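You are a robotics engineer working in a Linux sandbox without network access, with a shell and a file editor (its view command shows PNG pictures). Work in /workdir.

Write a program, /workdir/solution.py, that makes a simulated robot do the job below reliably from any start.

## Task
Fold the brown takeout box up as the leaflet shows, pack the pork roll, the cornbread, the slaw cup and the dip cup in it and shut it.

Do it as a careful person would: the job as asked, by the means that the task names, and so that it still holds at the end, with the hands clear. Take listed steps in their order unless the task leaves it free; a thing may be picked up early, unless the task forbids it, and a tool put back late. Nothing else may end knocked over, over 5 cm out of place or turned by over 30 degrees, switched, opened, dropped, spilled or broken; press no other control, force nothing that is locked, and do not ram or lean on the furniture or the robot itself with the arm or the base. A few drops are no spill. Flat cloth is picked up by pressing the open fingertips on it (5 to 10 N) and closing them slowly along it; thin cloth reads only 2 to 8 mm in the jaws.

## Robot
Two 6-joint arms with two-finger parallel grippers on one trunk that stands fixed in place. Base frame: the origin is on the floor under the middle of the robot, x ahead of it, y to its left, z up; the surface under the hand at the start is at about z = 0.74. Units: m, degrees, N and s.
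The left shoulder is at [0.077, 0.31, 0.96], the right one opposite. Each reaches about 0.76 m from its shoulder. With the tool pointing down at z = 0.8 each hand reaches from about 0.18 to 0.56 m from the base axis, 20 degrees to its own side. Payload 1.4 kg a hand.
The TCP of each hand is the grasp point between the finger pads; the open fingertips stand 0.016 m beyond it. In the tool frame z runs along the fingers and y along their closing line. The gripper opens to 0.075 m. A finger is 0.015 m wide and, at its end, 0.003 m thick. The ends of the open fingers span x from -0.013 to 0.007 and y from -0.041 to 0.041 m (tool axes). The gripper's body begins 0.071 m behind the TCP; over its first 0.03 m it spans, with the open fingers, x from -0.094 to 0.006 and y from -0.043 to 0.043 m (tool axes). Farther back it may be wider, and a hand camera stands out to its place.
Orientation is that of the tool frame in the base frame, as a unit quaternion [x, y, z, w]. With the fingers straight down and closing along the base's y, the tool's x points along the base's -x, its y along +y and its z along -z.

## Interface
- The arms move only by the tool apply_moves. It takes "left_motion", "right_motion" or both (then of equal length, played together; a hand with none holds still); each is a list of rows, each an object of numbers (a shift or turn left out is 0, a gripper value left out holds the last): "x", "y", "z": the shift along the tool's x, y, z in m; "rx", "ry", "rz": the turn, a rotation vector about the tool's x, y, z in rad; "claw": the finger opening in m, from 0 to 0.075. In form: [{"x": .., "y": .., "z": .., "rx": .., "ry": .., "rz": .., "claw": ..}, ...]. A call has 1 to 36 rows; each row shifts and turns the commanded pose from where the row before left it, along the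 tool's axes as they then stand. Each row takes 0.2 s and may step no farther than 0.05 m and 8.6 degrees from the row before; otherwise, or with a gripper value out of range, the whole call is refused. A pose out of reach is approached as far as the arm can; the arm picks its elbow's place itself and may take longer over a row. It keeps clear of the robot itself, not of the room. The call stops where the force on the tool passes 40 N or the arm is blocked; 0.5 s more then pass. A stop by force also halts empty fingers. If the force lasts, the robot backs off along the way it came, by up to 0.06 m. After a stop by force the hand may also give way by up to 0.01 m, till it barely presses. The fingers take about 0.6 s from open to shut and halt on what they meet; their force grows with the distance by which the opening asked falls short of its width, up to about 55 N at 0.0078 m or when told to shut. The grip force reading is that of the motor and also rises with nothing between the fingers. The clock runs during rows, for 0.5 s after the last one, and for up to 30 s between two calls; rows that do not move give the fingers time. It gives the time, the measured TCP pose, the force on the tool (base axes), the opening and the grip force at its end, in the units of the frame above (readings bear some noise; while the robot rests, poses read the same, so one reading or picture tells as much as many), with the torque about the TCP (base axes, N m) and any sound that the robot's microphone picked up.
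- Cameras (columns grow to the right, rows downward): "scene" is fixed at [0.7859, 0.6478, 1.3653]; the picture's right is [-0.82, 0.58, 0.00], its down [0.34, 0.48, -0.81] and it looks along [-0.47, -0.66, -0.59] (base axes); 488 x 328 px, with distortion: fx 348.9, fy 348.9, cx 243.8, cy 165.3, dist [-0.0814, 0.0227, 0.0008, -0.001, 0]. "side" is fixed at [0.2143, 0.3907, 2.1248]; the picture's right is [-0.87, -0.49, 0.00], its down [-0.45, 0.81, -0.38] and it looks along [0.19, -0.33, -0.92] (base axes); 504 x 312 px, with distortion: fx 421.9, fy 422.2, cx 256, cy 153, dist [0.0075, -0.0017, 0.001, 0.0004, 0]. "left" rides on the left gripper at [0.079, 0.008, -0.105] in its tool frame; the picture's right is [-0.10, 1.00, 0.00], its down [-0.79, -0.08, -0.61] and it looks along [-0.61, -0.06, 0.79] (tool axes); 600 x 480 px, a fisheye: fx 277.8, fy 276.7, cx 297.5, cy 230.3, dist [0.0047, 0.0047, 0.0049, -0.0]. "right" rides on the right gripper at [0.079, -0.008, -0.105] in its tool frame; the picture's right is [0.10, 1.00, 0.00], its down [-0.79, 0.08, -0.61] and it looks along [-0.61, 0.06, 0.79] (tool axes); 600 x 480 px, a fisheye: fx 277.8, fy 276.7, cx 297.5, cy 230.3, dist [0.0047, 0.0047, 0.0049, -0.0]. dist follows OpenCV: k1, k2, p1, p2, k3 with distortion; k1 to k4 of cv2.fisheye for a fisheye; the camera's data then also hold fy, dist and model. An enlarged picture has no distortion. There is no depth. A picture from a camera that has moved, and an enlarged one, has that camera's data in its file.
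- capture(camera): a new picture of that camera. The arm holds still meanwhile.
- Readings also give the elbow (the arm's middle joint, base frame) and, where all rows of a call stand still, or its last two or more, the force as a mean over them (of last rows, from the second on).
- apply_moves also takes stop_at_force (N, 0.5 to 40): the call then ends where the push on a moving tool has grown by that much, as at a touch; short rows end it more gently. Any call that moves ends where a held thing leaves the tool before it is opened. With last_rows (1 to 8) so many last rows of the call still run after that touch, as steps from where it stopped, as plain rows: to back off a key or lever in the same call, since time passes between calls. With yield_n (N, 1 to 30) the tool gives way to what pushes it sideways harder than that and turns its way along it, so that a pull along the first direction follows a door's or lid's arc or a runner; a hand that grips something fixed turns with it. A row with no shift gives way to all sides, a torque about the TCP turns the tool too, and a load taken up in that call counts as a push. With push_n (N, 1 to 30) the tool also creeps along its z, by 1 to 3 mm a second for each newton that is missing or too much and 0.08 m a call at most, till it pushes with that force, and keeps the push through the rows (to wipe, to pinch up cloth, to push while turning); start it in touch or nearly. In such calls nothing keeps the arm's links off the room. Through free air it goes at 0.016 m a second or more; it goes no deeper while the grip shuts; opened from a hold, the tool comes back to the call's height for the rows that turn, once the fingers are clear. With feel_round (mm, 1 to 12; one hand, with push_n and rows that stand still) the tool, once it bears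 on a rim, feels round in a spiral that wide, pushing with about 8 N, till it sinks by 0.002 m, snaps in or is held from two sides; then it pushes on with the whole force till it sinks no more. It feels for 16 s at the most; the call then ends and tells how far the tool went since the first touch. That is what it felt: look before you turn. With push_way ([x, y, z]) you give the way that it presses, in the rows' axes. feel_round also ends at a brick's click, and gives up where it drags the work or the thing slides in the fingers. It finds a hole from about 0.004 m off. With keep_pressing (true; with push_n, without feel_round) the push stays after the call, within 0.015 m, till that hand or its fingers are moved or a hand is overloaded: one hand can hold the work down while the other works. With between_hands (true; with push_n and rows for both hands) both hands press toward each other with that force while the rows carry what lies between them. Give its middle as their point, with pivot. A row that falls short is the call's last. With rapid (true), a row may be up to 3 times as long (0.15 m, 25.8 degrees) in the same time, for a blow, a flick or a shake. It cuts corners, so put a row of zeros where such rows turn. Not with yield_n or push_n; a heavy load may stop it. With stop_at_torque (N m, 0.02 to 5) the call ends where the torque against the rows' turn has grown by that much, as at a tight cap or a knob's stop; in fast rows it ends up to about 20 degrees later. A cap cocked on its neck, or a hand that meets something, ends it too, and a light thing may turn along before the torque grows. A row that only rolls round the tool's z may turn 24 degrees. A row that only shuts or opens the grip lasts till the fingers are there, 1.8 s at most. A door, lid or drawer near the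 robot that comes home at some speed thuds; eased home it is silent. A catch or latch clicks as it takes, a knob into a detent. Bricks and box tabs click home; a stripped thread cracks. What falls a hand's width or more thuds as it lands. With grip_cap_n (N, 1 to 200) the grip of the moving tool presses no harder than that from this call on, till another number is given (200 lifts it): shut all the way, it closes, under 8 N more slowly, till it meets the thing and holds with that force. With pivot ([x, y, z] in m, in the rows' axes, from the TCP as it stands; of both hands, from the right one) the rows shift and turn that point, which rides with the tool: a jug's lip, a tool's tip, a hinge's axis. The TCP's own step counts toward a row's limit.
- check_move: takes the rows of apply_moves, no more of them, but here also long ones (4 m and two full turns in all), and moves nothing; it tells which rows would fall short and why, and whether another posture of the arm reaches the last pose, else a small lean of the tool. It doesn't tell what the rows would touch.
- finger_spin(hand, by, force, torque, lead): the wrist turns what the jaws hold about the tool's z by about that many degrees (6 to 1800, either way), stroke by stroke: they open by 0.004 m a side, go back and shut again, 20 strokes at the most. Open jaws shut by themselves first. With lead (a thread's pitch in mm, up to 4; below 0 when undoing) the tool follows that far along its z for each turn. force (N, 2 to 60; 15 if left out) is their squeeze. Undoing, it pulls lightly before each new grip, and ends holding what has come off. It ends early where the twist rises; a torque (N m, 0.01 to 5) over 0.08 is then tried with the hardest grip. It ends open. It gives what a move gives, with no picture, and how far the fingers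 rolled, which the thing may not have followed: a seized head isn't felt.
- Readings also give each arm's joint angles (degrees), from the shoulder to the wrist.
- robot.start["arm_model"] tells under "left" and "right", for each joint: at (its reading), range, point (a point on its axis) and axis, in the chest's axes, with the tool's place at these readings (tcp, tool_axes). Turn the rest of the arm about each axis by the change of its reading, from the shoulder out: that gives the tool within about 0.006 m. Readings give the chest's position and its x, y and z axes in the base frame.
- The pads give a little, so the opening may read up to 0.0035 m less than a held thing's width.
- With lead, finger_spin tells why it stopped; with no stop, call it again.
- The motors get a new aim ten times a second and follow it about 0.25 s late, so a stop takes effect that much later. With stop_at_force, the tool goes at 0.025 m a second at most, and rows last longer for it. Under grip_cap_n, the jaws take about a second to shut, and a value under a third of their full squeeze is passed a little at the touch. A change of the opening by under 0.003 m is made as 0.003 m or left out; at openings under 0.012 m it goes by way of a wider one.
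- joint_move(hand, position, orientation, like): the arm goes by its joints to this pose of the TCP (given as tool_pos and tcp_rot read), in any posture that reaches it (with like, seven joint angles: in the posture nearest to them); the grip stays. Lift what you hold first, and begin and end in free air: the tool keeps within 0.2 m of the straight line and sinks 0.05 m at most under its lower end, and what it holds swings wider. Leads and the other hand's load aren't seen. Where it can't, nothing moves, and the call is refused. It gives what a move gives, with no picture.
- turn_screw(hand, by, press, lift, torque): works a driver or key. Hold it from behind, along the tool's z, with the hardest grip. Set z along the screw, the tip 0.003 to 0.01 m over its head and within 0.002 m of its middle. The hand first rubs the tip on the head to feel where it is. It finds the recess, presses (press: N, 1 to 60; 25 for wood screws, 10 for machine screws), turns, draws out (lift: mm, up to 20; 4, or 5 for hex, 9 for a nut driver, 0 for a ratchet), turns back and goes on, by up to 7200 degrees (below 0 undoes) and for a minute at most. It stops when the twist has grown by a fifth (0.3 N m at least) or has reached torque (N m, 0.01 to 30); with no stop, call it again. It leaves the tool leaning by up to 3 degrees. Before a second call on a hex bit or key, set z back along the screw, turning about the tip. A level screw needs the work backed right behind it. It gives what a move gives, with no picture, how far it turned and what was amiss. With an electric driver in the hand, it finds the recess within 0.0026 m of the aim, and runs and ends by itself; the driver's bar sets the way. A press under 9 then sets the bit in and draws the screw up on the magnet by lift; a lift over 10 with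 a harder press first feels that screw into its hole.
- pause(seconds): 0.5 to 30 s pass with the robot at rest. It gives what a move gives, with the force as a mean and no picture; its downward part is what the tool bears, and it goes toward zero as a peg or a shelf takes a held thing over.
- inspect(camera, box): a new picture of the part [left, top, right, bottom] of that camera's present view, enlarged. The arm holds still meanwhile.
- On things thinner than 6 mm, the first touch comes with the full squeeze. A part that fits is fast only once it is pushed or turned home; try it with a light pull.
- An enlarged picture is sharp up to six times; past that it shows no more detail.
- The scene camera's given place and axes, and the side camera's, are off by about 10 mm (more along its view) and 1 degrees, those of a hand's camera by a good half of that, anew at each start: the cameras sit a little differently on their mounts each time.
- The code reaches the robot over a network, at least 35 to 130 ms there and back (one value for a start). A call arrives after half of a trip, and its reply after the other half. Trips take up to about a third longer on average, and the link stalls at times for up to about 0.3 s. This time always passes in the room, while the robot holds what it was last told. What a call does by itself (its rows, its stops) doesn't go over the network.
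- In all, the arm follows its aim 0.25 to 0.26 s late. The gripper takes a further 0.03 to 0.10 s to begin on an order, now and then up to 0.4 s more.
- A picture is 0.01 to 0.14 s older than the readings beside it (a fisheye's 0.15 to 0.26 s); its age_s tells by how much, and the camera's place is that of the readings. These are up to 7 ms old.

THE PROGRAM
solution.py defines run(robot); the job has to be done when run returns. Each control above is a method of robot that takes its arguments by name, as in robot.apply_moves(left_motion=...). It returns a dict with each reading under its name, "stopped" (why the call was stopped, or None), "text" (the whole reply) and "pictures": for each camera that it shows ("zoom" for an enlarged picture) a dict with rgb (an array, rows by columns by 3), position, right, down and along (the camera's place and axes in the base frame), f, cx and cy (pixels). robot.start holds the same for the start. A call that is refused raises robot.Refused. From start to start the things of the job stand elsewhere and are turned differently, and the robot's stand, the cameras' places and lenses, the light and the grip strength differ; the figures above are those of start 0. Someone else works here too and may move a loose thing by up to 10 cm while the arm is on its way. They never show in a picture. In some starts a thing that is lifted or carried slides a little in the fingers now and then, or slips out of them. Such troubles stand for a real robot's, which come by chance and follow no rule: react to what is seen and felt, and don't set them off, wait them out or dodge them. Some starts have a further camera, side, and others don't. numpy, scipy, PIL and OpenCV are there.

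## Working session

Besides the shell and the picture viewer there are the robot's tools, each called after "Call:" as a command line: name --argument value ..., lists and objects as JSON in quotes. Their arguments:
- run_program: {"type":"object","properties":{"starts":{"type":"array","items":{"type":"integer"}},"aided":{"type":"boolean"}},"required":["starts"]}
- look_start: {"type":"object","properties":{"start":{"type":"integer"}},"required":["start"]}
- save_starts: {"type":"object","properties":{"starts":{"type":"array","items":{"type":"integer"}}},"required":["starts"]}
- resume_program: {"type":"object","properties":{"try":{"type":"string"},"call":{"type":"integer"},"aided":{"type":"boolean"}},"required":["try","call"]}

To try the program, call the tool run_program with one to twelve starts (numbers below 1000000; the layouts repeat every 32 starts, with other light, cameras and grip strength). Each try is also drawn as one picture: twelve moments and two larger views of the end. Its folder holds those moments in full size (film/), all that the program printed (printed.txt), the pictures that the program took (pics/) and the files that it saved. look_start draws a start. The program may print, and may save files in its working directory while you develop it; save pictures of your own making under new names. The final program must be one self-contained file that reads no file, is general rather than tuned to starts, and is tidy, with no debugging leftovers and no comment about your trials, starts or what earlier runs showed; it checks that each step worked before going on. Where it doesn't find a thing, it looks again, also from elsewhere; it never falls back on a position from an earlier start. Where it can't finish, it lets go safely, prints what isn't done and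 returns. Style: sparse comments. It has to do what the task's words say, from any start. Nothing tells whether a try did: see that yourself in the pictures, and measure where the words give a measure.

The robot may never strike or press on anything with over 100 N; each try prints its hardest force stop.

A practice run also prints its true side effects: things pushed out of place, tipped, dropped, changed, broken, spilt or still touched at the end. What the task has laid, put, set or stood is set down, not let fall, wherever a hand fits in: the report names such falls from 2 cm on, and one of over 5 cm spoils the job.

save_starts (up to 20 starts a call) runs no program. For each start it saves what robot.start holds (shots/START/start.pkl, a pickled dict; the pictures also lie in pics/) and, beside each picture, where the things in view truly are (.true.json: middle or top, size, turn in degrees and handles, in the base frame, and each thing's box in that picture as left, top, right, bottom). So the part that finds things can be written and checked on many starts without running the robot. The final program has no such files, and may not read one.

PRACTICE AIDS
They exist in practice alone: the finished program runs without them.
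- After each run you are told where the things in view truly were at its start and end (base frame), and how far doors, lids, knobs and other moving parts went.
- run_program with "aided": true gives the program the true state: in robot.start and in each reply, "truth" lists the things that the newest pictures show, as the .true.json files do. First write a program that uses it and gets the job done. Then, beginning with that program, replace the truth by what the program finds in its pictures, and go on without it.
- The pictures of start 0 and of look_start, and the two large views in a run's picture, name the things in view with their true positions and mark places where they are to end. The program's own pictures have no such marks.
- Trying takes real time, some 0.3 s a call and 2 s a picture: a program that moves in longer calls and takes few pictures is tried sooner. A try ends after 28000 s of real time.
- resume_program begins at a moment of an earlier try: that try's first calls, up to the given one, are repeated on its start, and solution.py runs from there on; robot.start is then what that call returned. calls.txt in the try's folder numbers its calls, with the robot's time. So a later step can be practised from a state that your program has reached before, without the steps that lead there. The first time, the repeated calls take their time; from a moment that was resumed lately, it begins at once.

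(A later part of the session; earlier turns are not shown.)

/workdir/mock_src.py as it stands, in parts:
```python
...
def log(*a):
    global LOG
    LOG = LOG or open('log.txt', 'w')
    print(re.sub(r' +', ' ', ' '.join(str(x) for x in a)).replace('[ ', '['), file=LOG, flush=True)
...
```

```bash
cd /workdir; cat > lg.sh <<'E'
#!/bin/bash
# lg.sh run start : log without the bulky lines
grep -vE '^ (tips|misfit|fixed|table|blank|\[)' runs/$1_start$2/log.txt | cut -c1-${3:-200}
E
./lg.sh 087 17 | tail -n +166 | grep -vE '^ (left|glance|fit|move)' | head -60; echo; ./lg.sh 087 1 | grep -vE '^ (left|glance|fit|crease)' | head -150
```

```text
 LOOK 319 True err [-0.2 0.6 -0.3] near=90/91 nbe=-34/-34 nfe=-34/-34 far=85/? ffe=0/-7 
 LOOK 332 True err [-0.2 0.3 -0.1] near=90/91 nbe=-34/-34 nfe=-34/-34 far=85/? ffe=0/-7 
 LOOK 345 True err [-1. 0. 0.] near=90/91 nbe=-34/-34 nfe=-34/-34 far=85/? ffe=0/-7 
 pair 0.58 far front ear left z [-0.6 0.2 -0.8] x [0.4 0.9 -0.1] pin [-50. 50.] [0. -0.5 -0.9]
 pin right [2.8 -1.7 -1. ]
 356 ffe 21 err [3 -5 -11] pin [0 0] <417 -190 174> far=85 ffe=17
 357 ffe 43 err [3 -1 -6] pin [0 0] <417 -190 174> far=80 ffe=42
 358 ffe 64 err [0 0 0] pin [0 0] <417 -190 174> far=77 ffe=62
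 359 ffe 86 err [-2 1 4] pin [0 -1] <417 -190 174> far=77 ffe=84
 360 ffe 107 err [-5 4 12] pin [0 -1] <417 -190 174> far=77 ffe=108
 361 ffe 129 err [0 -3 -2] pin [1 -2] <417 -190 174> far=77 ffe=122
 362 ffe 150 err [-3 3 7] pin [1 -2] <417 -190 174> far=77 ffe=148
 held <417 -190 174> near=91 nbe=-34 far=77 fbe=-7 ffe=148
 LOOK 372 True err [-0.9 -0. -1. ] near=90/91 nbe=-34/-34 nfe=-34/-34 far=75/? ffe=86/83 
== far (try 2) call 372 t 495 cpu 68 [425.3 -189.4 -185.4]
 pair 0.83 far right z [-0.1 -0.3 -0.9] x [0.2 -0.9 0.3] pin [40. -60.] [-0.3 0.1 -0.9]
 pin left [-2.6 -1.1 -2.9]
 383 far 83 err [7 1 -9] pin [-2 -1] <417 -189 175> far=88 ffe=83
 384 far 90 err [5 0 -3] pin [-2 -2] <417 -189 175> far=90 ffe=83
 385 far 98 err [1 0 -1] pin [-3 -2] <417 -189 175> far=92 ffe=83
 held <417 -189 175> near=91 nbe=-34 nfe=-34 far=92 fbe=-7 ffe=83
 LOOK 395 True err [0.1 -0.1 -0.9] near=90/91 nbe=-34/-34 nfe=-34/-34 far=86/? ffe=85/83 
== near front ear (try 1) call 395 t 528 cpu 72 [425.2 -189.5 -185.3]
 try near front ear [430. -190. 156.1] cost 4.64 merit -83.18
 try near front ear [390. -210. 172.1] cost 4.71 merit -83.18
 try near front ear [410. -190. 188.1] cost 4.76 merit -83.18
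 try near front ear [470. -190. 172.1] cost 5.08 merit -83.18
 try near front ear [430. -210. 172.1] cost 5.14 merit -83.18
 try near front ear [470. -230. 180.1] cost 5.23 merit -83.18
 try near front ear [510. -210. 172.1] cost 5.23 merit -83.18
 try near front ear [470. -190. 156.1] cost 5.39 merit -83.18
PRINT Trouble at the step "near front ear": there is no place for the step "near front ear"
 LOOK 399 True err [0.1 -0. -1. ] near=90/91 nbe=-34/-34 nfe=96/-34 far=86/? ffe=86/83 WRONG ['near front ear']
 FOOD 403 cornbread err None None WRONG 
 FOOD 407 slaw cup err None None WRONG 
 FOOD 411 dip cup err None None WRONG 
 FOOD 415 pork roll err [-1.6 1.6 1.1] 0.80 171 
== near front ear (try 2) call 415 t 528 cpu 75 [425.2 -189.4 -185.4]
 try near front ear [430. -190. 156.1] cost 4.64 merit -83.18
 try near front ear [390. -210. 172.1] cost 4.71 merit -83.18
 try near front ear [410. -190. 188.1] cost 4.76 merit -83.18
 try near front ear [470. -190. 172.1] cost 5.08 merit -83.18
 try near front ear [430. -210. 172.1] cost 5.14 merit -83.18
 try near front ear [470. -230. 180.1] cost 5.23 merit -83.18
 try near front ear [510. -210. 172.1] cost 5.23 merit -83.18
 try near front ear [470. -190. 156.1] cost 5.39 merit -83.18
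PRINT Trouble at the step "near front ear": there is no place for the step "near front ear"
 LOOK 419 True err [0.1 0. -1. ] near=90/91 nbe=-34/-34 nfe=96/-34 far=86/? ffe=86/83 WRONG ['near front ear']
 FOOD 423 cornbread err None None WRONG 
 FOOD 427 slaw cup err None None WRONG 
 FOOD 431 dip cup err None None WRONG 
 FOOD 435 pork roll err [-1.6 1.2 1. ] 0.80 169 
== near front ear (try 3) call 435 t 528 cpu 78 [425.2 -189.3 -185.4]
 try near front ear [430. -190. 156.1] cost 4.64 merit -83.18
 try near front ear [390. -210. 172.1] cost 4.71 merit -83.18
 try near front ear [410. -190. 188.1] cost 4.76 merit -83.18
 try near front ear [470. -190. 172.1] cost 5.08 merit -83.18
 try near front ear [470. -230. 180.1] cost 5.22 merit -83.18
 try near front ear [510. -210. 172.1] cost 5.23 merit -83.18
 try near front ear [430. -230. 180.1] cost 5.26 merit -83.18

 off [10.3 -0.3 0.2]
 FOOD 46 cornbread err [0.8 0.6 -2.4] 0.84 288 
 FOOD 46 slaw cup err [-0.4 1.2 0. ] 0.68 302 
 FOOD 46 dip cup err [1.8 -0.1 0. ] 0.55 299 
 FOOD 46 pork roll err [0.9 0.4 -1.1] 0.81 299 
== near (try 1) call 46 t 67 cpu 9 [272.3 -167.3 126.2]
 try near [370. -70. 111.2] cost 7.63 merit 0.83
 carry 1.00 dip cup left [0. 0. 9.6] [0. 0. -1.] [575. 315. 0.] 30
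 FOOD 51 dip cup err [3.3 3.9 0. ] 0.44 76 
 seen [1.5 4. 0. ] 0.0
 shut 48.2 6.6 [-2.1 -0.4 -3.2] <468 79 756 50 t0>
 leg 48.2 6.5 [-3.8 -0.3 -6.5] <466 80 772 50 t1>
 leg 48.2 6.6 [-0.4 0.5 -1.4] <565 310 833 80 t0>
 down 48.2 [0.5 1.1 -2.3] <565 310 757 80 t1>
 move 0.95 right 1 [272.3 -167.3 126.2] [370. -70. 111.2]
 !! 67 apply_moves stopped in row 9 (right hand): the force on the tool passed its limit at 40 N (the readings are from after the stop); the commanded pose is now the measured one
PRINT Trouble at the step "near": the right arm was held up (stopped in row 9 (right hand): the force on the tool passed its limit at 40 N (the readings are from after the stop); the commanded pose is
 !! 70 joint_move 
 LOOK 75 True err [0.3 0.1 -0.6] 
 FOOD 79 cornbread err None None WRONG 
 FOOD 83 slaw cup err None None WRONG 
 FOOD 87 dip cup err None None WRONG 
 FOOD 91 pork roll err None None WRONG 
== near (try 2) call 91 t 112 cpu 16 [311.6 -123.2 125.6]
 try near [390. -110. 135.2] cost 4.92 merit 0.82
 move 1.00 right 1 [311.6 -123.2 125.6] [390. -110. 135.2]
 LOOK 103 True err [1. -0.1 -0.6] 
 nip 1.00 near right level -2.0 top 40 [0. 0. -1.] [0. 1. 0.]
 109 press A (-8.6 0.0) B (68.4 -2.4) phi -1.8 w 75.0 sq 0.1 <368 -113 132> near=0
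 110 close A (-4.2 0.1) B (56.2 -2.4) phi -2.4 w 58.4 sq 2.2 <366 -110 132> near=0
 LOOK 114 True err [0.2 0.2 -0.4] 
 nip 1.00 near right level -2.9 top 40 [0. 0. -1.] [0. 1. 0.]
 118 press A (-10.4 1.8) B (66.2 -2.0) phi -2.8 w 74.7 sq 0.0 <368 -112 132> near=0
 119 close A (-3.3 0.7) B (56.7 -1.9) phi -2.5 w 58.1 sq 2.0 <366 -109 132> near=0
 LOOK 123 True err [0.3 -0.4 -0.6] 
 nip 1.00 near right level -3.8 top 40 [0. 0. -1.] [0. 1. 0.]
 127 press A (-9.9 3.1) B (66.6 -2.1) phi -3.9 w 74.7 sq 0.1 <368 -111 132> near=0
 128 close A (1.1 0.8) B (61.0 -2.1) phi -2.8 w 58.0 sq 1.7 <367 -111 132> near=0
 LOOK 132 True err [0.6 0.5 -0.6] 
 nip 1.00 near right level -2.9 top 40 [0. 0. -1.] [0. 1. 0.]
 136 press A (-10.5 1.2) B (66.3 -2.2) phi -2.5 w 74.9 sq 0.1 <368 -112 132> near=0
 137 close A (-2.5 0.7) B (57.7 -2.0) phi -2.6 w 58.3 sq 3.0 <366 -108 132> near=0
 138 top A (-0.5 0.8) B (41.6 37.0) phi 40.7 w 53.5 sq 0.1 <366 -108 132> near=7
 LOOK 142 True err [0.3 -0.2 -0.3] near=7/7 
 nip 1.00 near right level -3.3 top 40 [0. 0. -1.] [0. 1. 0.]
 146 press A (-9.8 2.0) B (66.9 -2.4) phi -3.3 w 74.8 sq 0.1 <366 -108 132> near=7
 147 close A (-1.0 0.5) B (59.2 -2.3) phi -2.6 w 58.2 sq 1.9 <365 -106 132> near=7
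 LOOK 151 True err [0.4 -0.5 -0.2] near=7/7 
 nip 1.00 near right level -2.4 top 40 [0. 0. -1.] [0. 1. 0.]
 155 press A (-10.6 0.2) B (66.3 -2.6) phi -2.1 w 74.9 sq 0.1 <366 -107 132> near=7
 156 close A (-4.4 0.4) B (56.5 -2.1) phi -2.3 w 59.0 sq 6.6 <364 -104 132> near=7
 157 top A (-2.3 0.5) B (39.8 36.3) phi 40.3 w 53.2 sq 0.0 <365 -105 132> near=16
 LOOK 161 True err [0.2 -0.6 -0.1] near=15/16 
 pair 0.81 near left z [-0.4 0.4 -0.9] x [-0. 0.9 0.4] pin [-40. -0.] [0.5 -0.1 -0.9]
 pin right [1.3 -1.1 -1.5]
 171 near 15 err [-4 0 -1] pin [3 0] <365 -105 132> near=15 nfe=0
 172 near 33 err [5 0 -5] pin [3 0] <365 -105 132> near=22 nfe=0
 173 near 33 err [4 0 -3] pin [3 0] <365 -105 132> near=25 nfe=0
 174 near 33 err [3 0 -1] pin [3 0] <365 -105 132> near=26 nfe=0
 175 near 33 err [2 0 0] pin [3 0] <365 -105 132> near=27 nfe=0
 176 near 50 err [7 1 -3] pin [3 0] <365 -106 132> near=40 nfe=0
 177 near 50 err [3 1 0] pin [2 0] <365 -106 132> near=45 nfe=0
 178 near 50 err [-22 0 15] pin [2 0] <366 -107 133> near=78 nfe=0
 179 near 67 err [-6 0 3] pin [1 0] <366 -107 133> near=75 nfe=0
 180 near 84 err [6 3 -2] pin [0 0] <366 -107 133> near=78 nfe=0
 181 near 102 err [8 0 -8] pin [1 0] <366 -107 133> near=88 nfe=0
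 182 near 119 err [9 1 -9] pin [2 0] <366 -107 133> near=108 nfe=0
 183 near 136 err [10 0 -9] pin [2 0] <366 -107 132> near=129 nfe=0
 held <367 -107 132> near=155 nbe=-58 nfe=-52
 LOOK 203 True err [0.1 -0.1 0.2] near=91/91 nbe=0/-29 nfe=0/-26 WRONG ['near back ear', 'near front ear']
== far (try 1) call 203 t 245 cpu 31 [377.3 -107.4 132.4]
 try far [370. -70. 135.2] cost 4.39 merit 0.82
 move 1.00 right 1 [377.3 -107.4 132.4] [370. -70. 135.2]
 LOOK 216 True err [1.2 0.6 -0.5] near=91/91 nbe=-29/? nfe=-26/-26 
 nip 1.00 far right level -2.0 top 40 [0. 0. -1.] [0. -1. 0.]
 222 press A (-11.1 0.0) B (65.6 -2.6) phi -2.0 w 74.7 sq 0.0 <361 -81 133> far=0
 223 close A (-5.6 0.4) B (55.5 -2.1) phi -2.3 w 59.2 sq 8.1 <364 -83 133> far=0
 224 top A (-4.5 -0.4) B (37.4 35.8) phi 40.8 w 53.4 sq 0.0 <364 -82 133> far=12
 LOOK 228 True err [-0.3 -0.5 -0.6] near=90/90 nbe=-29/? nfe=-27/-26 far=12/12 
 nip 1.00 far right level -2.4 top 40 [0. 0. -1.] [0. -1. 0.]
 232 press A (-10.5 0.5) B (66.5 -0.3) phi -0.7 w 75.0 sq 0.0 <364 -82 133> far=12
 233 close A (-5.7 0.3) B (54.2 -1.0) phi -1.2 w 57.9 sq 5.1 <366 -84 132> far=12
 !! 234 apply_moves stopped in row 4 (right hand): the force on the tool passed its limit at 40 N (the readings are from after the stop); the commanded pose is now the measured one
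PRINT Trouble at the step "far": the right arm was held up (stopped in row 4 (right hand): the force on the tool passed its limit at 40 N (the readings are from after the stop); the commanded pose is 
 !! 236 joint_move 
 LOOK 241 True err [0.5 -0.1 -0.2] near=90/90 nbe=-29/? nfe=-27/-26 far=13/13 
 FOOD 245 cornbread err None None WRONG 
 FOOD 249 slaw cup err None None WRONG 
 FOOD 253 dip cup err None None WRONG 
 FOOD 257 pork roll err None None WRONG 
== far (try 2) call 257 t 296 cpu 42 [371.8 -82.4 132. ]
 nip 1.00 far right level -2.0 top 40 [0. 0. -1.] [0. -1. 0.]
 263 press A (-7.1 0.8) B (67.9 1.1) phi 0.2 w 73.0 sq 0.0 <361 -82 132> far=13
 264 close A (-4.8 1.2) B (54.6 0.7) phi -0.5 w 57.4 sq 7.4 <363 -84 132> far=14
 !! 265 apply_moves stopped in row 4 (right hand): the force on the tool passed its limit at 40 N (the readings are from after the stop); the commanded pose is now the measured one
PRINT Trouble at the step "far": the right arm was held up (stopped in row 4 (right hand): the force on the tool passed its limit at 40 N (the readings are from after the stop); the commanded pose is 
 !! 267 joint_move 
 LOOK 272 True err [0.1 -0.1 -0.7] near=90/90 nbe=-29/? nfe=-27/-26 far=14/14 
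 FOOD 276 cornbread err None None WRONG 
 FOOD 280 slaw cup err None None WRONG 
 FOOD 284 dip cup err None None WRONG 
 FOOD 288 pork roll err None None WRONG 
== far (try 3) call 288 t 315 cpu 47 [369.3 -82.4 131.4]
 try far [370. -70. 143.2] cost 4.42 merit 0.76
 move 1.00 right 1 [369.3 -82.4 131.4] [370. -70. 143.2]
 LOOK 300 True err [0.9 0.6 0.2] near=91/90 nbe=-29/? nfe=-26/-26 far=14/14 
 move 1.00 right 1 [380.2 -78.7 132.4] [370. -70. 143.2]
 LOOK 314 True err [1. 0.2 0.2] near=90/90 nbe=-29/? nfe=-26/-26 far=14/14 
 move 1.00 right 1 [380.3 -79.1 132.4] [370. -70. 143.2]
 LOOK 327 True err [1. 0.1 0.2] near=90/90 nbe=-29/? nfe=-26/-26 far=14/14 
 move 1.00 right 1 [380.3 -79.2 132.4] [370. -70. 143.2]
 LOOK 340 True err [1.1 0.1 0.2] near=90/90 nbe=-29/? nfe=-26/-26 far=14/14 
 try far [370. -70. 143.2] cost 4.42 merit 0.76
 move 1.00 right 1 [380.3 -79.2 132.4] [370. -70. 143.2]
 LOOK 353 True err [1. 0.1 0.2] near=90/90 nbe=-29/? nfe=-26/-26 far=14/14 
 move 1.00 right 1 [380.3 -79.2 132.4] [370. -70. 143.2]
 LOOK 367 True err [0.9 0.1 0.2] near=90/90 nbe=-29/? nfe=-26/-26 far=14/14 
 move 1.00 right 1 [380.2 -79.2 132.4] [370. -70. 143.2]
 LOOK 380 True err [0.4 0.4 -0.5] near=90/90 nbe=-29/? nfe=-26/-26 far=14/14 
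 move 1.00 right 1 [379.6 -77.9 132.6] [370. -70. 143.2]
 LOOK 393 True err [0.4 0.3 -0.5] near=90/90 nbe=-29/? nfe=-26/-26 far=14/14 
 try far [370. -70. 143.2] cost 4.42 merit 0.76
 move 1.00 right 1 [379.7 -78. 132.6] [370. -70. 143.2]
 LOOK 404 True err [0.3 0.6 -0.5] near=90/90 nbe=-29/? nfe=-26/-26 far=14/14 
 move 1.00 right 1 [379.6 -77.7 132.7] [370. -70. 143.2]
 LOOK 418 True err [0.7 0.7 -0.6] near=90/90 nbe=-29/? nfe=-26/-26 far=14/14 
 move 1.00 right 1 [380.9 -79.6 132.6] [370. -70. 143.2]
 LOOK 431 True err [0.4 0.7 -0.6] near=90/90 nbe=-29/? nfe=-26/-26 far=14/14 
 move 1.00 right 1 [380.7 -79.6 132.6] [370. -70. 143.2]
 LOOK 442 True err [1.1 0.1 -0.5] near=90/90 nbe=-29/? nfe=-26/-26 far=14/14 
 pair 0.76 far right z [0.2 -0.6 -0.8] x [-0.2 0.7 -0.6] pin [40. -0.] [-0.2 0.4 -0.9]
 pin left [-0.9 2.9 -3.2]
 451 far 14 err [3 -3 0] pin [-1 1] <372 -82 132> far=15 ffe=0
 452 far 32 err [-3 -3 -2] pin [-1 0] <372 -82 132> far=23 ffe=0
 453 far 32 err [-2 -3 0] pin [-1 0] <371 -82 132> far=25 ffe=0
 454 far 49 err [-6 -1 -3] pin [-1 0] <371 -82 132> far=36 ffe=0
 455 far 49 err [-2 0 1] pin [-1 0] <370 -82 132> far=42 ffe=0
 456 far 66 err [-1 -1 6] pin [-1 0] <370 -82 132> far=62 ffe=0
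 457 far 84 err [10 -1 6] pin [-1 0] <370 -82 132> far=92 ffe=0
 458 far 101 err [-2 -1 1] pin [-1 0] <370 -82 132> far=97 ffe=0
 459 far 119 err [-3 -1 -4] pin [-1 0] <370 -82 132> far=115 ffe=0
 460 far 136 err [-7 -1 -3] pin [0 0] <370 -82 132> far=128 ffe=0
 461 far 136 err [-1 0 -1] pin [0 1] <370 -82 132> far=135 ffe=-1
 held <370 -82 132> near=90 nbe=-29 nfe=-26 far=160 fbe=-75 ffe=-75
 LOOK 478 True err [0.6 -0.2 -0.4] near=90/90 nbe=-29/? nfe=-26/-26 far=92/92 fbe=0/-36 WRONG ['far back ear']
== far front ear (try 1) call 478 t 563 cpu 72 [380.9 -82.5 131.8]
 pair 0.58 far front ear right z [-0.3 -0.4 -0.9] x [0.5 0.7 -0.5] pin [50. -120.] [-0.4 0.5 -0.8]
 pin left [-2. 0.9 -3.4]
PRINT Trouble at the step "far front ear": something is in the way of the right hand
 LOOK 496 True err [-0. 0.3 -0.5] near=90/90 nbe=-29/? nfe=-26/-26 far=92/92 fbe=-26/-27 ffe=2/? 
```

```bash
cd /workdir; ./lg.sh 087 1 | tail -n +300 | grep -vE '^ (left|glance|fit|crease|FOOD)' | tail -42; echo ------3;  ./lg.sh 087 3 | grep -vE '^ (left|glance|fit|crease|FOOD|move|LOOK|try| ?[0-9]+ (near|far) )' | cut -c1-150 | head -120
```

```text
 LOOK 580 True err [-0.2 0.3 0.2] near=90/90 nbe=-29/-29 nfe=-26/-26 far=92/91 fbe=-27/-28 ffe=3/? 
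 move 1.00 right 1 [393.1 -89. 127.4] [370. -70. 151.2]
 LOOK 594 True err [0.3 0.4 0. ] near=90/90 nbe=-29/-29 nfe=-26/-26 far=92/91 fbe=-27/-28 ffe=3/? 
 pair 0.58 far front ear right z [-0.3 -0.4 -0.9] x [0.5 0.7 -0.5] pin [50. -120.] [-0.3 0.5 -0.8]
 pin left [-3.9 2. -4.1]
 605 ffe 24 err [1 -3 3] pin [0 0] <383 -90 128> far=94 ffe=20
 606 ffe 45 err [-15 -4 4] pin [0 0] <383 -90 128> far=95 ffe=23
 607 ffe 66 err [-16 0 4] pin [1 -2] <377 -87 126 t2> far=115 ffe=24
 608 ffe 87 err [-24 7 5] pin [6 1] <356 -74 119 t3> far=119 ffe=25
 609 ffe 108 err [-27 -8 13] pin [9 1] <351 -71 118 t3> far=119 ffe=26
 610 ffe 129 err [-20 -33 17] pin [10 2] <351 -71 118 t3> far=119 ffe=26
 611 ffe 150 err [-17 -38 23] pin [10 2] <350 -71 118 t2> far=109 ffe=25
 612 ffe 150 err [-22 -32 23] pin [10 2] <350 -72 118 t1> far=103 ffe=24
 held <350 -72 118 t1> front=-4 top=4 near=90 nbe=-29 nfe=-26 far=103 fbe=-28 ffe=24
 LOOK 622 True err [0.1 0.2 -0.5] near=90/90 nbe=-29/? nfe=-27/-26 far=90/89 fbe=-28/-28 ffe=3/? 
== far front ear (try 4) call 622 t 738 cpu 95 [360.4 -72.1 117.7]
PRINT Stopped: the step "far front ear" does not succeed. Not done: far front ear, near front ear, far back ear, near back ear, top, pack, far wing, near wing, flap, back, shut.
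END call 622 t 738.5 cpu 95 mem 174 front=-0 top=1 inner=1 back=-0 lid=-0 flap=0 near=90 nbe=-29 nfe=-26 nw=0 far=89 fbe=-28 ffe=4 fw=0
------3
 off [-11.9 0.5 -0.2]
== near (try 1) call 47 t 78 cpu 10 [304.1 -148.5 137.8]
 carry 0.80 dip cup left [1.9 -3.3 12.5] [0.4 -0.6 -0.7] [590. 270. 0.] 30
 seen [0.2 1.8 0. ] 0.0
 shut 49.2 6.3 [1.3 -0.4 -1.5] <590 -90 756 -138 t0>
 leg 49.2 6.3 [-1.8 1.9 -12.6] <586 -87 763 -138 t1>
 leg 49.2 6.3 [-2.2 -2.7 -2.7] <599 267 774 -108 t1>
 down 49.2 [2.8 0.8 -0.4] <604 272 756 -108 t0>
 nip 1.00 near right level -2.0 top 40 [0. 0. -1.] [0. 1. 0.]
 103 press A (-10.0 -0.2) B (66.9 -2.8) phi -2.0 w 75.0 sq 0.0 <416 -147 138> near=0
 104 close A (-5.3 -0.2) B (55.8 -2.8) phi -2.4 w 59.2 sq 6.5 <414 -145 138> near=0
 105 top A (-3.6 -1.0) B (38.5 34.6) phi 40.2 w 53.2 sq 0.0 <415 -145 138> near=7
 nip 1.00 near right level -2.4 top 40 [0. 0. -1.] [0. 1. 0.]
 116 press A (-9.5 -0.2) B (67.3 -3.0) phi -2.1 w 74.8 sq 0.0 <415 -145 138> near=7
 117 close A (-3.6 -0.5) B (56.6 -2.9) phi -2.3 w 58.2 sq 7.3 <411 -142 138> near=7
 118 top A (-3.6 -1.0) B (39.3 34.5) phi 39.6 w 53.6 sq 0.0 <412 -142 138> near=18
 pair 0.83 near left z [-0.5 0.4 -0.8] x [-0.2 -0.9 -0.4] pin [-40. 0.] [0.3 0. -0.9]
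 pin right [2. -2.4 -5.6]
 held <413 -143 138> near=146 nbe=-26 nfe=-26
== far (try 1) call 163 t 236 cpu 23 [400.9 -143. 138.1]
 nip 1.00 far right level -2.0 top 40 [0. 0. -1.] [0. -1. 0.]
 169 press A (-9.9 -1.4) B (66.3 -4.4) phi -2.3 w 74.2 sq 0.1 <413 -143 138> far=0
 170 close A (-4.9 -0.8) B (55.4 -3.5) phi -2.6 w 58.4 sq 5.7 <416 -145 138> far=1
 171 top A (-3.5 -1.4) B (39.1 34.3) phi 40.0 w 53.6 sq 0.1 <415 -145 138> far=3
 nip 1.00 far right level -2.4 top 40 [0. 0. -1.] [0. -1. 0.]
 179 press A (-11.8 -1.6) B (64.9 -4.9) phi -2.5 w 74.8 sq 0.1 <415 -145 138> far=3
 180 close A (-5.8 -0.9) B (54.3 -3.6) phi -2.6 w 58.2 sq 2.8 <418 -147 138> far=3
 !! 181 apply_moves stopped in row 4 (right hand): the force on the tool passed its limit at 40 N (the readings are from after the stop); the commande
PRINT Trouble at the step "far": the right arm was held up (stopped in row 4 (right hand): the force on the tool passed its limit at 40 N (the reading
 !! 183 joint_move 
== far (try 2) call 204 t 264 cpu 28 [404.3 -146.2 137.7]
 nip 1.00 far right level -2.0 top 40 [0. 0. -1.] [0. -1. 0.]
 261 press A (-9.1 -1.1) B (67.0 -3.5) phi -1.8 w 74.2 sq 0.1 <367 -113 144> far=5
 262 close A (-5.8 -0.6) B (54.0 -3.2) phi -2.5 w 57.8 sq 3.2 <369 -114 143> far=5
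 263 top A (-5.7 -1.2) B (36.3 34.4) phi 40.3 w 53.0 sq 0.1 <369 -114 143> far=13
 pair 0.78 far right z [0.4 -0.4 -0.9] x [0.3 0.9 -0.2] pin [40. -0.] [-0.3 -0.1 -0.9]
 pin left [-3.5 2.5 -4.6]
 held <367 -111 144> near=85 nbe=-10 nfe=-10 far=160 fbe=-76 ffe=-76
== far front ear (try 1) call 305 t 416 cpu 44 [355.4 -111. 144.4]
 pair 0.69 far front ear right z [-0.1 -0.3 -0.9] x [0. 0.9 -0.3] pin [50. -180.] [-0.7 0.3 -0.6]
 pin left [-1.7 1. -3.3]
 316 ffe 21 err [-3 3 -1] pin [0 0] <367 -110 144> far=99 ffe=5
 317 ffe 43 err [-10 3 0] pin [1 -1] <366 -110 144> far=106 ffe=11
 318 ffe 64 err [-17 2 3] pin [3 -1] <355 -106 141 t1> far=111 ffe=13
 319 ffe 86 err [-8 8 6] pin [4 -4] <326 -91 133 t1> far=116 ffe=15
 320 ffe 107 err [-7 -7 6] pin [5 -2] <321 -88 131 t2> far=122 ffe=15
 321 ffe 129 err [-1 -11 5] pin [6 -1] <311 -83 129 t2> far=125 ffe=14
 322 ffe 150 err [2 16 -11] pin [7 -1] <308 -82 128> far=128 ffe=2
 held <308 -82 128> near=85 nbe=-10 nfe=-10 far=128 fbe=-38 ffe=2
== far front ear (try 2) call 332 t 457 cpu 50 [299. -82.7 128.6]
 pair 0.71 far front ear right z [-0.3 -0.2 -0.9] x [0.8 0.5 -0.3] pin [50. -120.] [-0.5 0.6 -0.6]
 pin left [-1.8 3.5 -4.4]
 395 ffe 21 err [1 -1 1] pin [0 0] <372 -119 138> far=93 ffe=20
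 396 ffe 43 err [-7 -2 -1] pin [0 0] <372 -119 138> far=94 ffe=28
 397 ffe 64 err [-18 -6 2] pin [0 -1] <370 -119 137 t1> far=99 ffe=28
 398 ffe 86 err [-14 23 3] pin [5 -1] <323 -101 123 t1> far=104 ffe=28
 399 ffe 107 err [-12 -8 5] pin [5 2] <323 -101 123 t2> far=111 ffe=29
 400 ffe 129 err [-2 -15 7] pin [6 1] <307 -92 118 t2> far=107 ffe=29
 401 ffe 150 err [-5 -22 8] pin [7 0] <307 -92 118 t1> far=100 ffe=28
 402 ffe 150 err [-14 -18 6] pin [7 0] <307 -92 118> far=94 ffe=28
 held <307 -92 118> near=85 nbe=-10 nfe=-10 far=94 fbe=-38 ffe=29
== far front ear (try 3) call 412 t 581 cpu 64 [294.7 -92.6 118.2]
 pair 0.72 far front ear right z [-0.2 -0.2 -0.9] x [0.5 0.8 -0.3] pin [50. -120.] [-0.6 0.5 -0.6]
 pin left [-1.6 2.2 -4.6]
 487 ffe 26 err [1 0 -1] pin [0 0] <381 -129 128> far=93 ffe=21
 488 ffe 46 err [-11 -3 -2] pin [0 0] <381 -129 128> far=94 ffe=28
 489 ffe 67 err [-18 3 1] pin [4 2] <365 -122 123 t1> far=102 ffe=28
 490 ffe 88 err [-3 23 3] pin [3 -6] <332 -98 114 t2> far=106 ffe=28
 491 ffe 109 err [-2 -11 3] pin [2 -3] <332 -98 115 t2> far=106 ffe=28
 492 ffe 129 err [-1 -23 6] pin [4 -5] <331 -98 115> far=96 ffe=33
 493 ffe 150 err [-10 2 2] pin [5 -2] <329 -99 115> far=92 ffe=74
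 held <329 -99 115> near=85 nbe=-10 nfe=-10 far=92 fbe=-38 ffe=74
== far front ear (try 4) call 503 t 709 cpu 74 [317.2 -98.9 114.4]
PRINT Stopped: the step "far front ear" does not succeed. Not done: far front ear, near front ear, far back ear, near back ear, top, pack, far wing, n
END call 503 t 708.6 cpu 74 mem 174 front=-0 top=1 inner=1 back=0 lid=-0 flap=0 near=85 nbe=-10 nfe=-10 nw=0 far=92 fbe=-38 ffe=38 fw=0
```

```bash
cd /workdir; for s in 2 5 10; do echo ------$s;  ./lg.sh 087 $s | grep -vE '^ (left|glance|fit|crease|FOOD|move|LOOK|try|seen|leg|pin| ?[0-9]+ (near|far) )' | cut -c1-130 | head -75; done
```

```text
------2
 off [-1.5 1.6 0.4]
== near (try 1) call 47 t 77 cpu 9 [399.5 -170.4 170.4]
 nip 0.89 near right level -2.0 top 40 [0. -0.3 -1. ] [0. 1. -0.3]
 66 press A (-9.8 1.6) B (67.1 -0.9) phi -1.9 w 74.9 sq 0.1 <423 -186 167> near=0
 67 close A (-3.8 1.6) B (56.5 -0.7) phi -2.1 w 58.4 sq 2.6 <420 -185 168> near=0
 68 top A (-6.3 0.9) B (36.6 36.0) phi 39.3 w 53.5 sq 0.0 <420 -185 168> near=15
 pair 0.77 near left z [-0.1 0.3 -0.9] x [0. -0.9 -0.3] pin [-40. -0.] [0.1 -0.8 -0.6]
 held <425 -186 167> near=148 nbe=-32 nfe=-32
== far (try 1) call 113 t 174 cpu 23 [423.8 -185.1 166.7]
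 carry 0.95 cornbread left [0. 0. 10.2] [0. 0. -1.] [395. 285. -29.1] -0
 shut 44.900000000000006 3.3 [-0.8 1.6 -0.8] <295 54 757 -124 t0>
 down 44.900000000000006 [-0.4 -0.8 0.2] <397 279 757 -120 t0>
 nip 0.96 far right level -2.0 top 40 [0. 0. -1.] [0. -1. 0.]
 190 press A (-9.4 -0.1) B (67.2 -2.6) phi -1.9 w 74.6 sq 0.1 <378 -93 175> far=0
 191 close A (-5.8 0.1) B (54.8 -2.6) phi -2.6 w 58.7 sq 4.6 <380 -93 175> far=0
 192 top A (-8.0 -1.0) B (35.8 34.1) phi 38.7 w 54.1 sq 0.1 <380 -93 175> far=15
 pair 0.68 far left z [-0.4 0.5 -0.8] x [0.9 0.1 -0.4] pin [40. -0.] [-0.2 -0.6 -0.8]
 held <379 -92 175> near=87 nbe=-14 nfe=-14 far=144 fbe=-21 ffe=-21
== far front ear (try 1) call 234 t 345 cpu 54 [377.9 -91.6 175.2]
 pair 0.81 far front ear left z [-0.3 0.4 -0.9] x [0.5 -0.7 -0.5] pin [50. 50.] [0.2 -0.1 -1. ]
 245 ffe 21 err [-2 -1 -6] pin [0 0] <379 -92 175> far=86 ffe=21
 246 ffe 43 err [3 2 0] pin [0 -1] <379 -92 175> far=87 ffe=45
 247 ffe 64 err [-2 -3 -1] pin [0 -1] <379 -92 175> far=87 ffe=55
 248 ffe 86 err [-1 4 2] pin [0 -1] <379 -92 175> far=86 ffe=87
 249 ffe 107 err [1 -3 -1] pin [0 0] <379 -92 175> far=84 ffe=102
 250 ffe 129 err [-3 3 7] pin [1 0] <379 -92 175> far=79 ffe=131
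 251 ffe 150 err [0 -1 2] pin [1 0] <379 -92 175> far=79 ffe=146
 held <379 -92 175> near=87 nbe=-14 nfe=-14 far=79 fbe=-8 ffe=147
== far (try 2) call 261 t 380 cpu 59 [377.8 -91.6 175.2]
 pair 0.91 far right z [0.2 -0.5 -0.9] x [0.3 -0.8 0.5] pin [40. 0.] [0. 0. -1.]
 held <379 -92 175> near=87 nbe=-14 nfe=-14 far=92 fbe=-8 ffe=82
== near front ear (try 1) call 285 t 414 cpu 64 [377.8 -91.7 175.3]
PRINT Trouble at the step "near front ear": there is no place for the step "near front ear"
== near front ear (try 2) call 305 t 414 cpu 67 [377.6 -92. 175.3]
PRINT Trouble at the step "near front ear": there is no place for the step "near front ear"
== near front ear (try 3) call 325 t 414 cpu 70 [377.6 -92. 175.3]
PRINT Trouble at the step "near front ear": there is no place for the step "near front ear"
== near front ear (try 4) call 345 t 414 cpu 74 [377.7 -92.2 175.3]
PRINT Stopped: the step "near front ear" does not succeed. Not done: near front ear, far back ear, near back ear, top, pack, far w
END call 345 t 414.5 cpu 74 mem 174 front=0 top=-0 inner=-0 back=0 lid=-0 flap=0 near=87 nbe=-14 nfe=-14 nw=0 far=86 fbe=-8 ffe=82
------5
 off [-6.8 1.3 -0.6]
== near (try 1) call 48 t 70 cpu 10 [405.2 -203.7 142.4]
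 nip 1.00 near right level -2.0 top 40 [0. 0. -1.] [0. 1. 0.]
 200 press A (-10.4 0.5) B (66.6 -2.4) phi -2.2 w 75.0 sq 0.1 <429 -196 151> near=0
 201 close A (-5.3 0.3) B (55.8 -2.2) phi -2.3 w 59.2 sq 7.4 <426 -194 151> near=0
 202 top A (-6.6 -1.8) B (36.1 33.7) phi 39.7 w 53.5 sq 0.0 <427 -195 151> near=14
 nip 1.00 near right level -2.4 top 40 [0. 0. -1.] [0. 1. 0.]
 211 press A (-9.3 1.6) B (67.3 0.8) phi -0.6 w 74.6 sq 0.7 <427 -195 151> near=14
 212 close A (-3.7 1.4) B (55.8 1.0) phi -0.4 w 57.5 sq 5.0 <424 -193 151> near=15
 213 top A (-4.9 -0.7) B (36.8 34.3) phi 40.0 w 52.4 sq 0.2 <425 -194 151> near=52
 pair 0.83 near left z [-0.3 0.4 -0.9] x [-0.1 -0.9 -0.4] pin [-40. 0.] [0.3 -0.1 -0.9]
 held <425 -194 151> near=160 nbe=-74 nfe=-74
== far (try 1) call 253 t 312 cpu 42 [418.2 -192.7 150.4]
 nip 1.00 far right level -2.0 top 40 [0. 0. -1.] [0. -1. 0.]
 310 press A (-10.5 -0.8) B (66.4 -3.6) phi -2.1 w 74.9 sq 0.1 <380 -193 158> far=0
 311 close A (-4.7 0.2) B (56.1 -2.3) phi -2.3 w 58.8 sq 4.7 <384 -195 158> far=1
 312 top A (-8.8 -2.1) B (35.0 32.9) phi 38.6 w 54.0 sq 0.0 <383 -194 158> far=11
 nip 1.00 far right level -2.4 top 40 [0. 0. -1.] [0. -1. 0.]
 321 press A (-10.7 -1.1) B (66.2 -2.7) phi -1.2 w 74.9 sq 0.1 <382 -194 158> far=11
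 322 close A (-7.3 -0.2) B (52.7 -2.2) phi -1.9 w 58.0 sq 6.0 <383 -194 158> far=12
 323 top A (-11.1 -2.7) B (32.0 31.3) phi 38.2 w 52.9 sq 0.1 <382 -194 158> far=49
 pair 0.79 far right z [0.2 -0.3 -0.9] x [0.6 -0.7 0.3] pin [40. -0.] [-0.2 0.7 -0.6]
 held <381 -193 158> near=90 nbe=-35 nfe=-35 far=159 fbe=-69 ffe=-73
== far front ear (try 1) call 366 t 464 cpu 63 [374.2 -190.9 157.8]
 pair 0.76 far front ear right z [-0.3 -0.1 -0.9] x [0.8 0.4 -0.3] pin [50. -180.] [-0.1 0.6 -0.8]
 376 ffe 21 err [2 3 -7] pin [0 1] <381 -193 158> far=88 ffe=-41
 377 ffe 43 err [2 5 -2] pin [0 0] <381 -193 158> far=88 ffe=-41
 378 ffe 64 err [0 2 0] pin [0 -1] <381 -193 158> far=88 ffe=-41
 379 ffe 86 err [-2 1 2] pin [0 -1] <381 -193 158> far=88 ffe=-41
 380 ffe 107 err [-2 -2 0] pin [0 -1] <381 -193 158> far=88 ffe=-41
 381 ffe 129 err [-4 -1 2] pin [0 0] <381 -193 158> far=88 ffe=-41
 382 ffe 150 err [-2 -2 1] pin [1 0] <381 -193 158> far=88 ffe=-41
 held <381 -193 158> near=90 nbe=-35 nfe=-35 far=88 fbe=-39 ffe=-41
== far front ear (try 2) call 392 t 504 cpu 70 [373.5 -190.2 157.9]
PRINT Trouble at the step "far front ear": there is no place for the step "far front ear"
== far front ear (try 3) call 412 t 504 cpu 73 [373.1 -190.3 157.9]
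PRINT Trouble at the step "far front ear": there is no place for the step "far front ear"
== far front ear (try 4) call 432 t 504 cpu 76 [373.1 -190.3 157.9]
PRINT Stopped: the step "far front ear" does not succeed. Not done: far front ear, near front ear, far back ear, near back ear, to
END call 432 t 504.4 cpu 76 mem 174 front=-0 top=-0 inner=0 back=-0 lid=0 flap=0 near=90 nbe=-35 nfe=-35 nw=0 far=88 fbe=-39 ffe=-
------10
 off [-8. 4.2 0.6]
== near (try 1) call 48 t 75 cpu 10 [304. -213.8 149.6]
 carry 0.42 cornbread right [-7.4 0. 12.5] [0.7 0. -0.7] [680. -30. 29.5] 0
 shut 45.6 2.3 [0.8 0.6 0.3] <644 -37 757 -146 t0>
 down 46.0 [0.8 -0.3 -1. ] <692 -34 757 -151 t0>
 carry 0.90 slaw cup left [2. -3.5 12. ] [0.2 -0.4 -0.9] [605. 270. 0.] 30
 shut 54.300000000000004 6.9 [-0.5 0.5 -4.4] <524 -24 760 13 t0>
 down 54.300000000000004 [-3.4 0.1 -4.9] <614 267 760 47 t1>
 carry 0.85 dip cup left [2.5 -2.5 11.5] [0.4 -0.4 -0.8] [665. 210. 0.] 30
 shut 49.0 7.9 [-0.5 2.2 -2.1] <430 37 756 -70 t0>
 down 49.0 [-1.6 -0.2 -4.6] <676 207 757 -40 t2>
 nip 1.00 near right level -2.0 top 40 [0. 0. -1.] [0. 1. 0.]
 159 press A (-9.6 0.3) B (67.3 -2.5) phi -2.1 w 74.9 sq 0.0 <390 -111 141> near=0
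 160 close A (-4.5 0.1) B (56.7 -2.4) phi -2.4 w 59.3 sq 8.6 <387 -108 142> near=0
 161 top A (-3.7 -1.0) B (38.6 35.1) phi 40.5 w 53.6 sq 0.0 <388 -109 142> near=14
 nip 1.00 near right level -2.4 top 40 [0. 0. -1.] [0. 1. 0.]
 172 press A (-9.3 1.0) B (67.6 -0.2) phi -0.9 w 74.9 sq 0.0 <388 -109 142> near=14
 173 close A (-5.1 1.1) B (54.7 -0.4) phi -1.4 w 57.8 sq 3.4 <386 -107 142> near=14
 174 top A (-4.9 -0.4) B (37.1 34.2) phi 39.5 w 52.4 sq 0.1 <386 -108 142> near=58
 pair 0.84 near left z [-0.2 0.3 -0.9] x [0.2 1. 0.2] pin [-40. -0.] [0.3 0. -0.9]
 held <387 -108 142> near=158 nbe=-69 nfe=-66
== far (try 1) call 212 t 303 cpu 31 [378.2 -103.1 142.3]
 carry 0.53 pork roll left [2.7 -0.5 17.9] [0.7 -0.1 -0.7] [650. 90. 174.8] -45
 shut 44.5 3.0 [0.6 2.2 -1.3] <624 77 761 -138 t7>
 down 44.1 [4.8 -2.7 6.5] <669 83 763 174 t10>
 nip 1.00 far right level -2.0 top 40 [0. 0. -1.] [0. -1. 0.]
 263 press A (-11.0 -0.1) B (65.8 -2.7) phi -1.9 w 74.9 sq 0.0 <377 -57 138> far=0
 264 close A (-6.7 0.4) B (54.9 -2.0) phi -2.2 w 59.7 sq 9.9 <379 -58 138> far=0
 265 top A (-5.9 -0.9) B (36.8 35.4) phi 40.3 w 54.0 sq 0.0 <379 -58 138> far=15
 pair 0.77 far right z [0.2 -0.6 -0.8] x [0.5 0.8 -0.5] pin [40. -0.] [-0.3 0.2 -0.9]
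 held <378 -56 138> near=89 nbe=-32 nfe=-31 far=160 fbe=-75 ffe=-75
== far front ear (try 1) call 306 t 429 cpu 46 [369.3 -51.1 138.1]
 pair 0.58 far front ear right z [-0.3 -0.4 -0.9] x [0.5 0.7 -0.5] pin [50. -120.] [-0.5 0.6 -0.6]
 317 ffe 21 err [-1 -4 1] pin [0 0] <378 -56 138> far=96 ffe=11
 318 ffe 43 err [-11 -2 2] pin [0 -1] <378 -56 138> far=100 ffe=18
 319 ffe 64 err [-15 1 2] pin [2 -1] <368 -53 135 t2> far=116 ffe=19
 320 ffe 86 err [-22 9 4] pin [7 3] <344 -45 127 t2> far=122 ffe=20
 321 ffe 107 err [-23 -5 12] pin [10 3] <337 -41 125 t3> far=122 ffe=22
 322 ffe 129 err [-14 -30 16] pin [10 3] <337 -41 125 t3> far=121 ffe=22
 323 ffe 150 err [-14 -34 20] pin [10 2] <336 -41 125 t1> far=109 ffe=21
 324 ffe 150 err [-23 -23 19] pin [10 2] <336 -41 125 t1> far=103 ffe=20
 held <336 -41 125 t1> front=-3 top=3 near=88 nbe=-32 nfe=-31 far=103 fbe=-36 ffe=20
== far front ear (try 2) call 334 t 470 cpu 53 [328.2 -37.5 125.2]
 pair 0.64 far front ear right z [-0.1 -0.3 -0.9] x [-0.7 0.7 -0.2] pin [50. -180.] [-0.2 0.4 -0.9]
 403 ffe 25 err [-1 4 -6] pin [0 0] <379 -76 136> far=94 ffe=28
 404 ffe 46 err [-2 -1 6] pin [0 0] <379 -76 136> far=95 ffe=32
 405 ffe 67 err [-12 -7 8] pin [0 0] <378 -76 135 t1> far=98 ffe=33
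 406 ffe 88 err [-11 1 10] pin [3 -2] <356 -62 128 t1> far=99 ffe=38
 407 ffe 108 err [-10 -9 11] pin [4 -2] <344 -53 124 t1> far=98 ffe=39
 408 ffe 129 err [-4 -22 11] pin [5 -1] <339 -50 123> far=92 ffe=50
 409 ffe 150 err [-8 0 -1] pin [5 0] <339 -51 123 t1> far=75 ffe=136
 held <339 -51 123 t1> near=88 nfe=-31 far=75 fbe=-36 ffe=136
== far (try 2) call 419 t 588 cpu 70 [330. -47.9 123.2]
 pair 0.93 far right z [0.3 -0.1 -0.9] x [0.6 0.8 0.1] pin [40. -0.] [-0.1 0.1 -1. ]
 held <377 -54 130> near=88 nbe=-32 nfe=-31 far=92 fbe=-36 ffe=75
== near front ear (try 1) call 494 t 686 cpu 81 [368.7 -50. 129.8]
PRINT Trouble at the step "near front ear": there is no place for the step "near front ear"
== near front ear (try 2) call 514 t 686 cpu 84 [368.9 -49.6 129.8]
PRINT Trouble at the step "near front ear": there is no place for the step "near front ear"
== near front ear (try 3) call 534 t 686 cpu 87 [368.7 -49.6 129.8]
PRINT Trouble at the step "near front ear": there is no place for the step "near front ear"
== near front ear (try 4) call 554 t 686 cpu 90 [368.8 -49.7 129.8]
PRINT Stopped: the step "near front ear" does not succeed. Not done: near front ear, far back ear, near back ear, top, pack, far w
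END call 554 t 686.0 cpu 90 mem 174 front=0 top=-0 inner=0 back=0 lid=-0 flap=0 near=88 nbe=-32 nfe=-31 nw=0 far=92 fbe=-36 ffe=75
```

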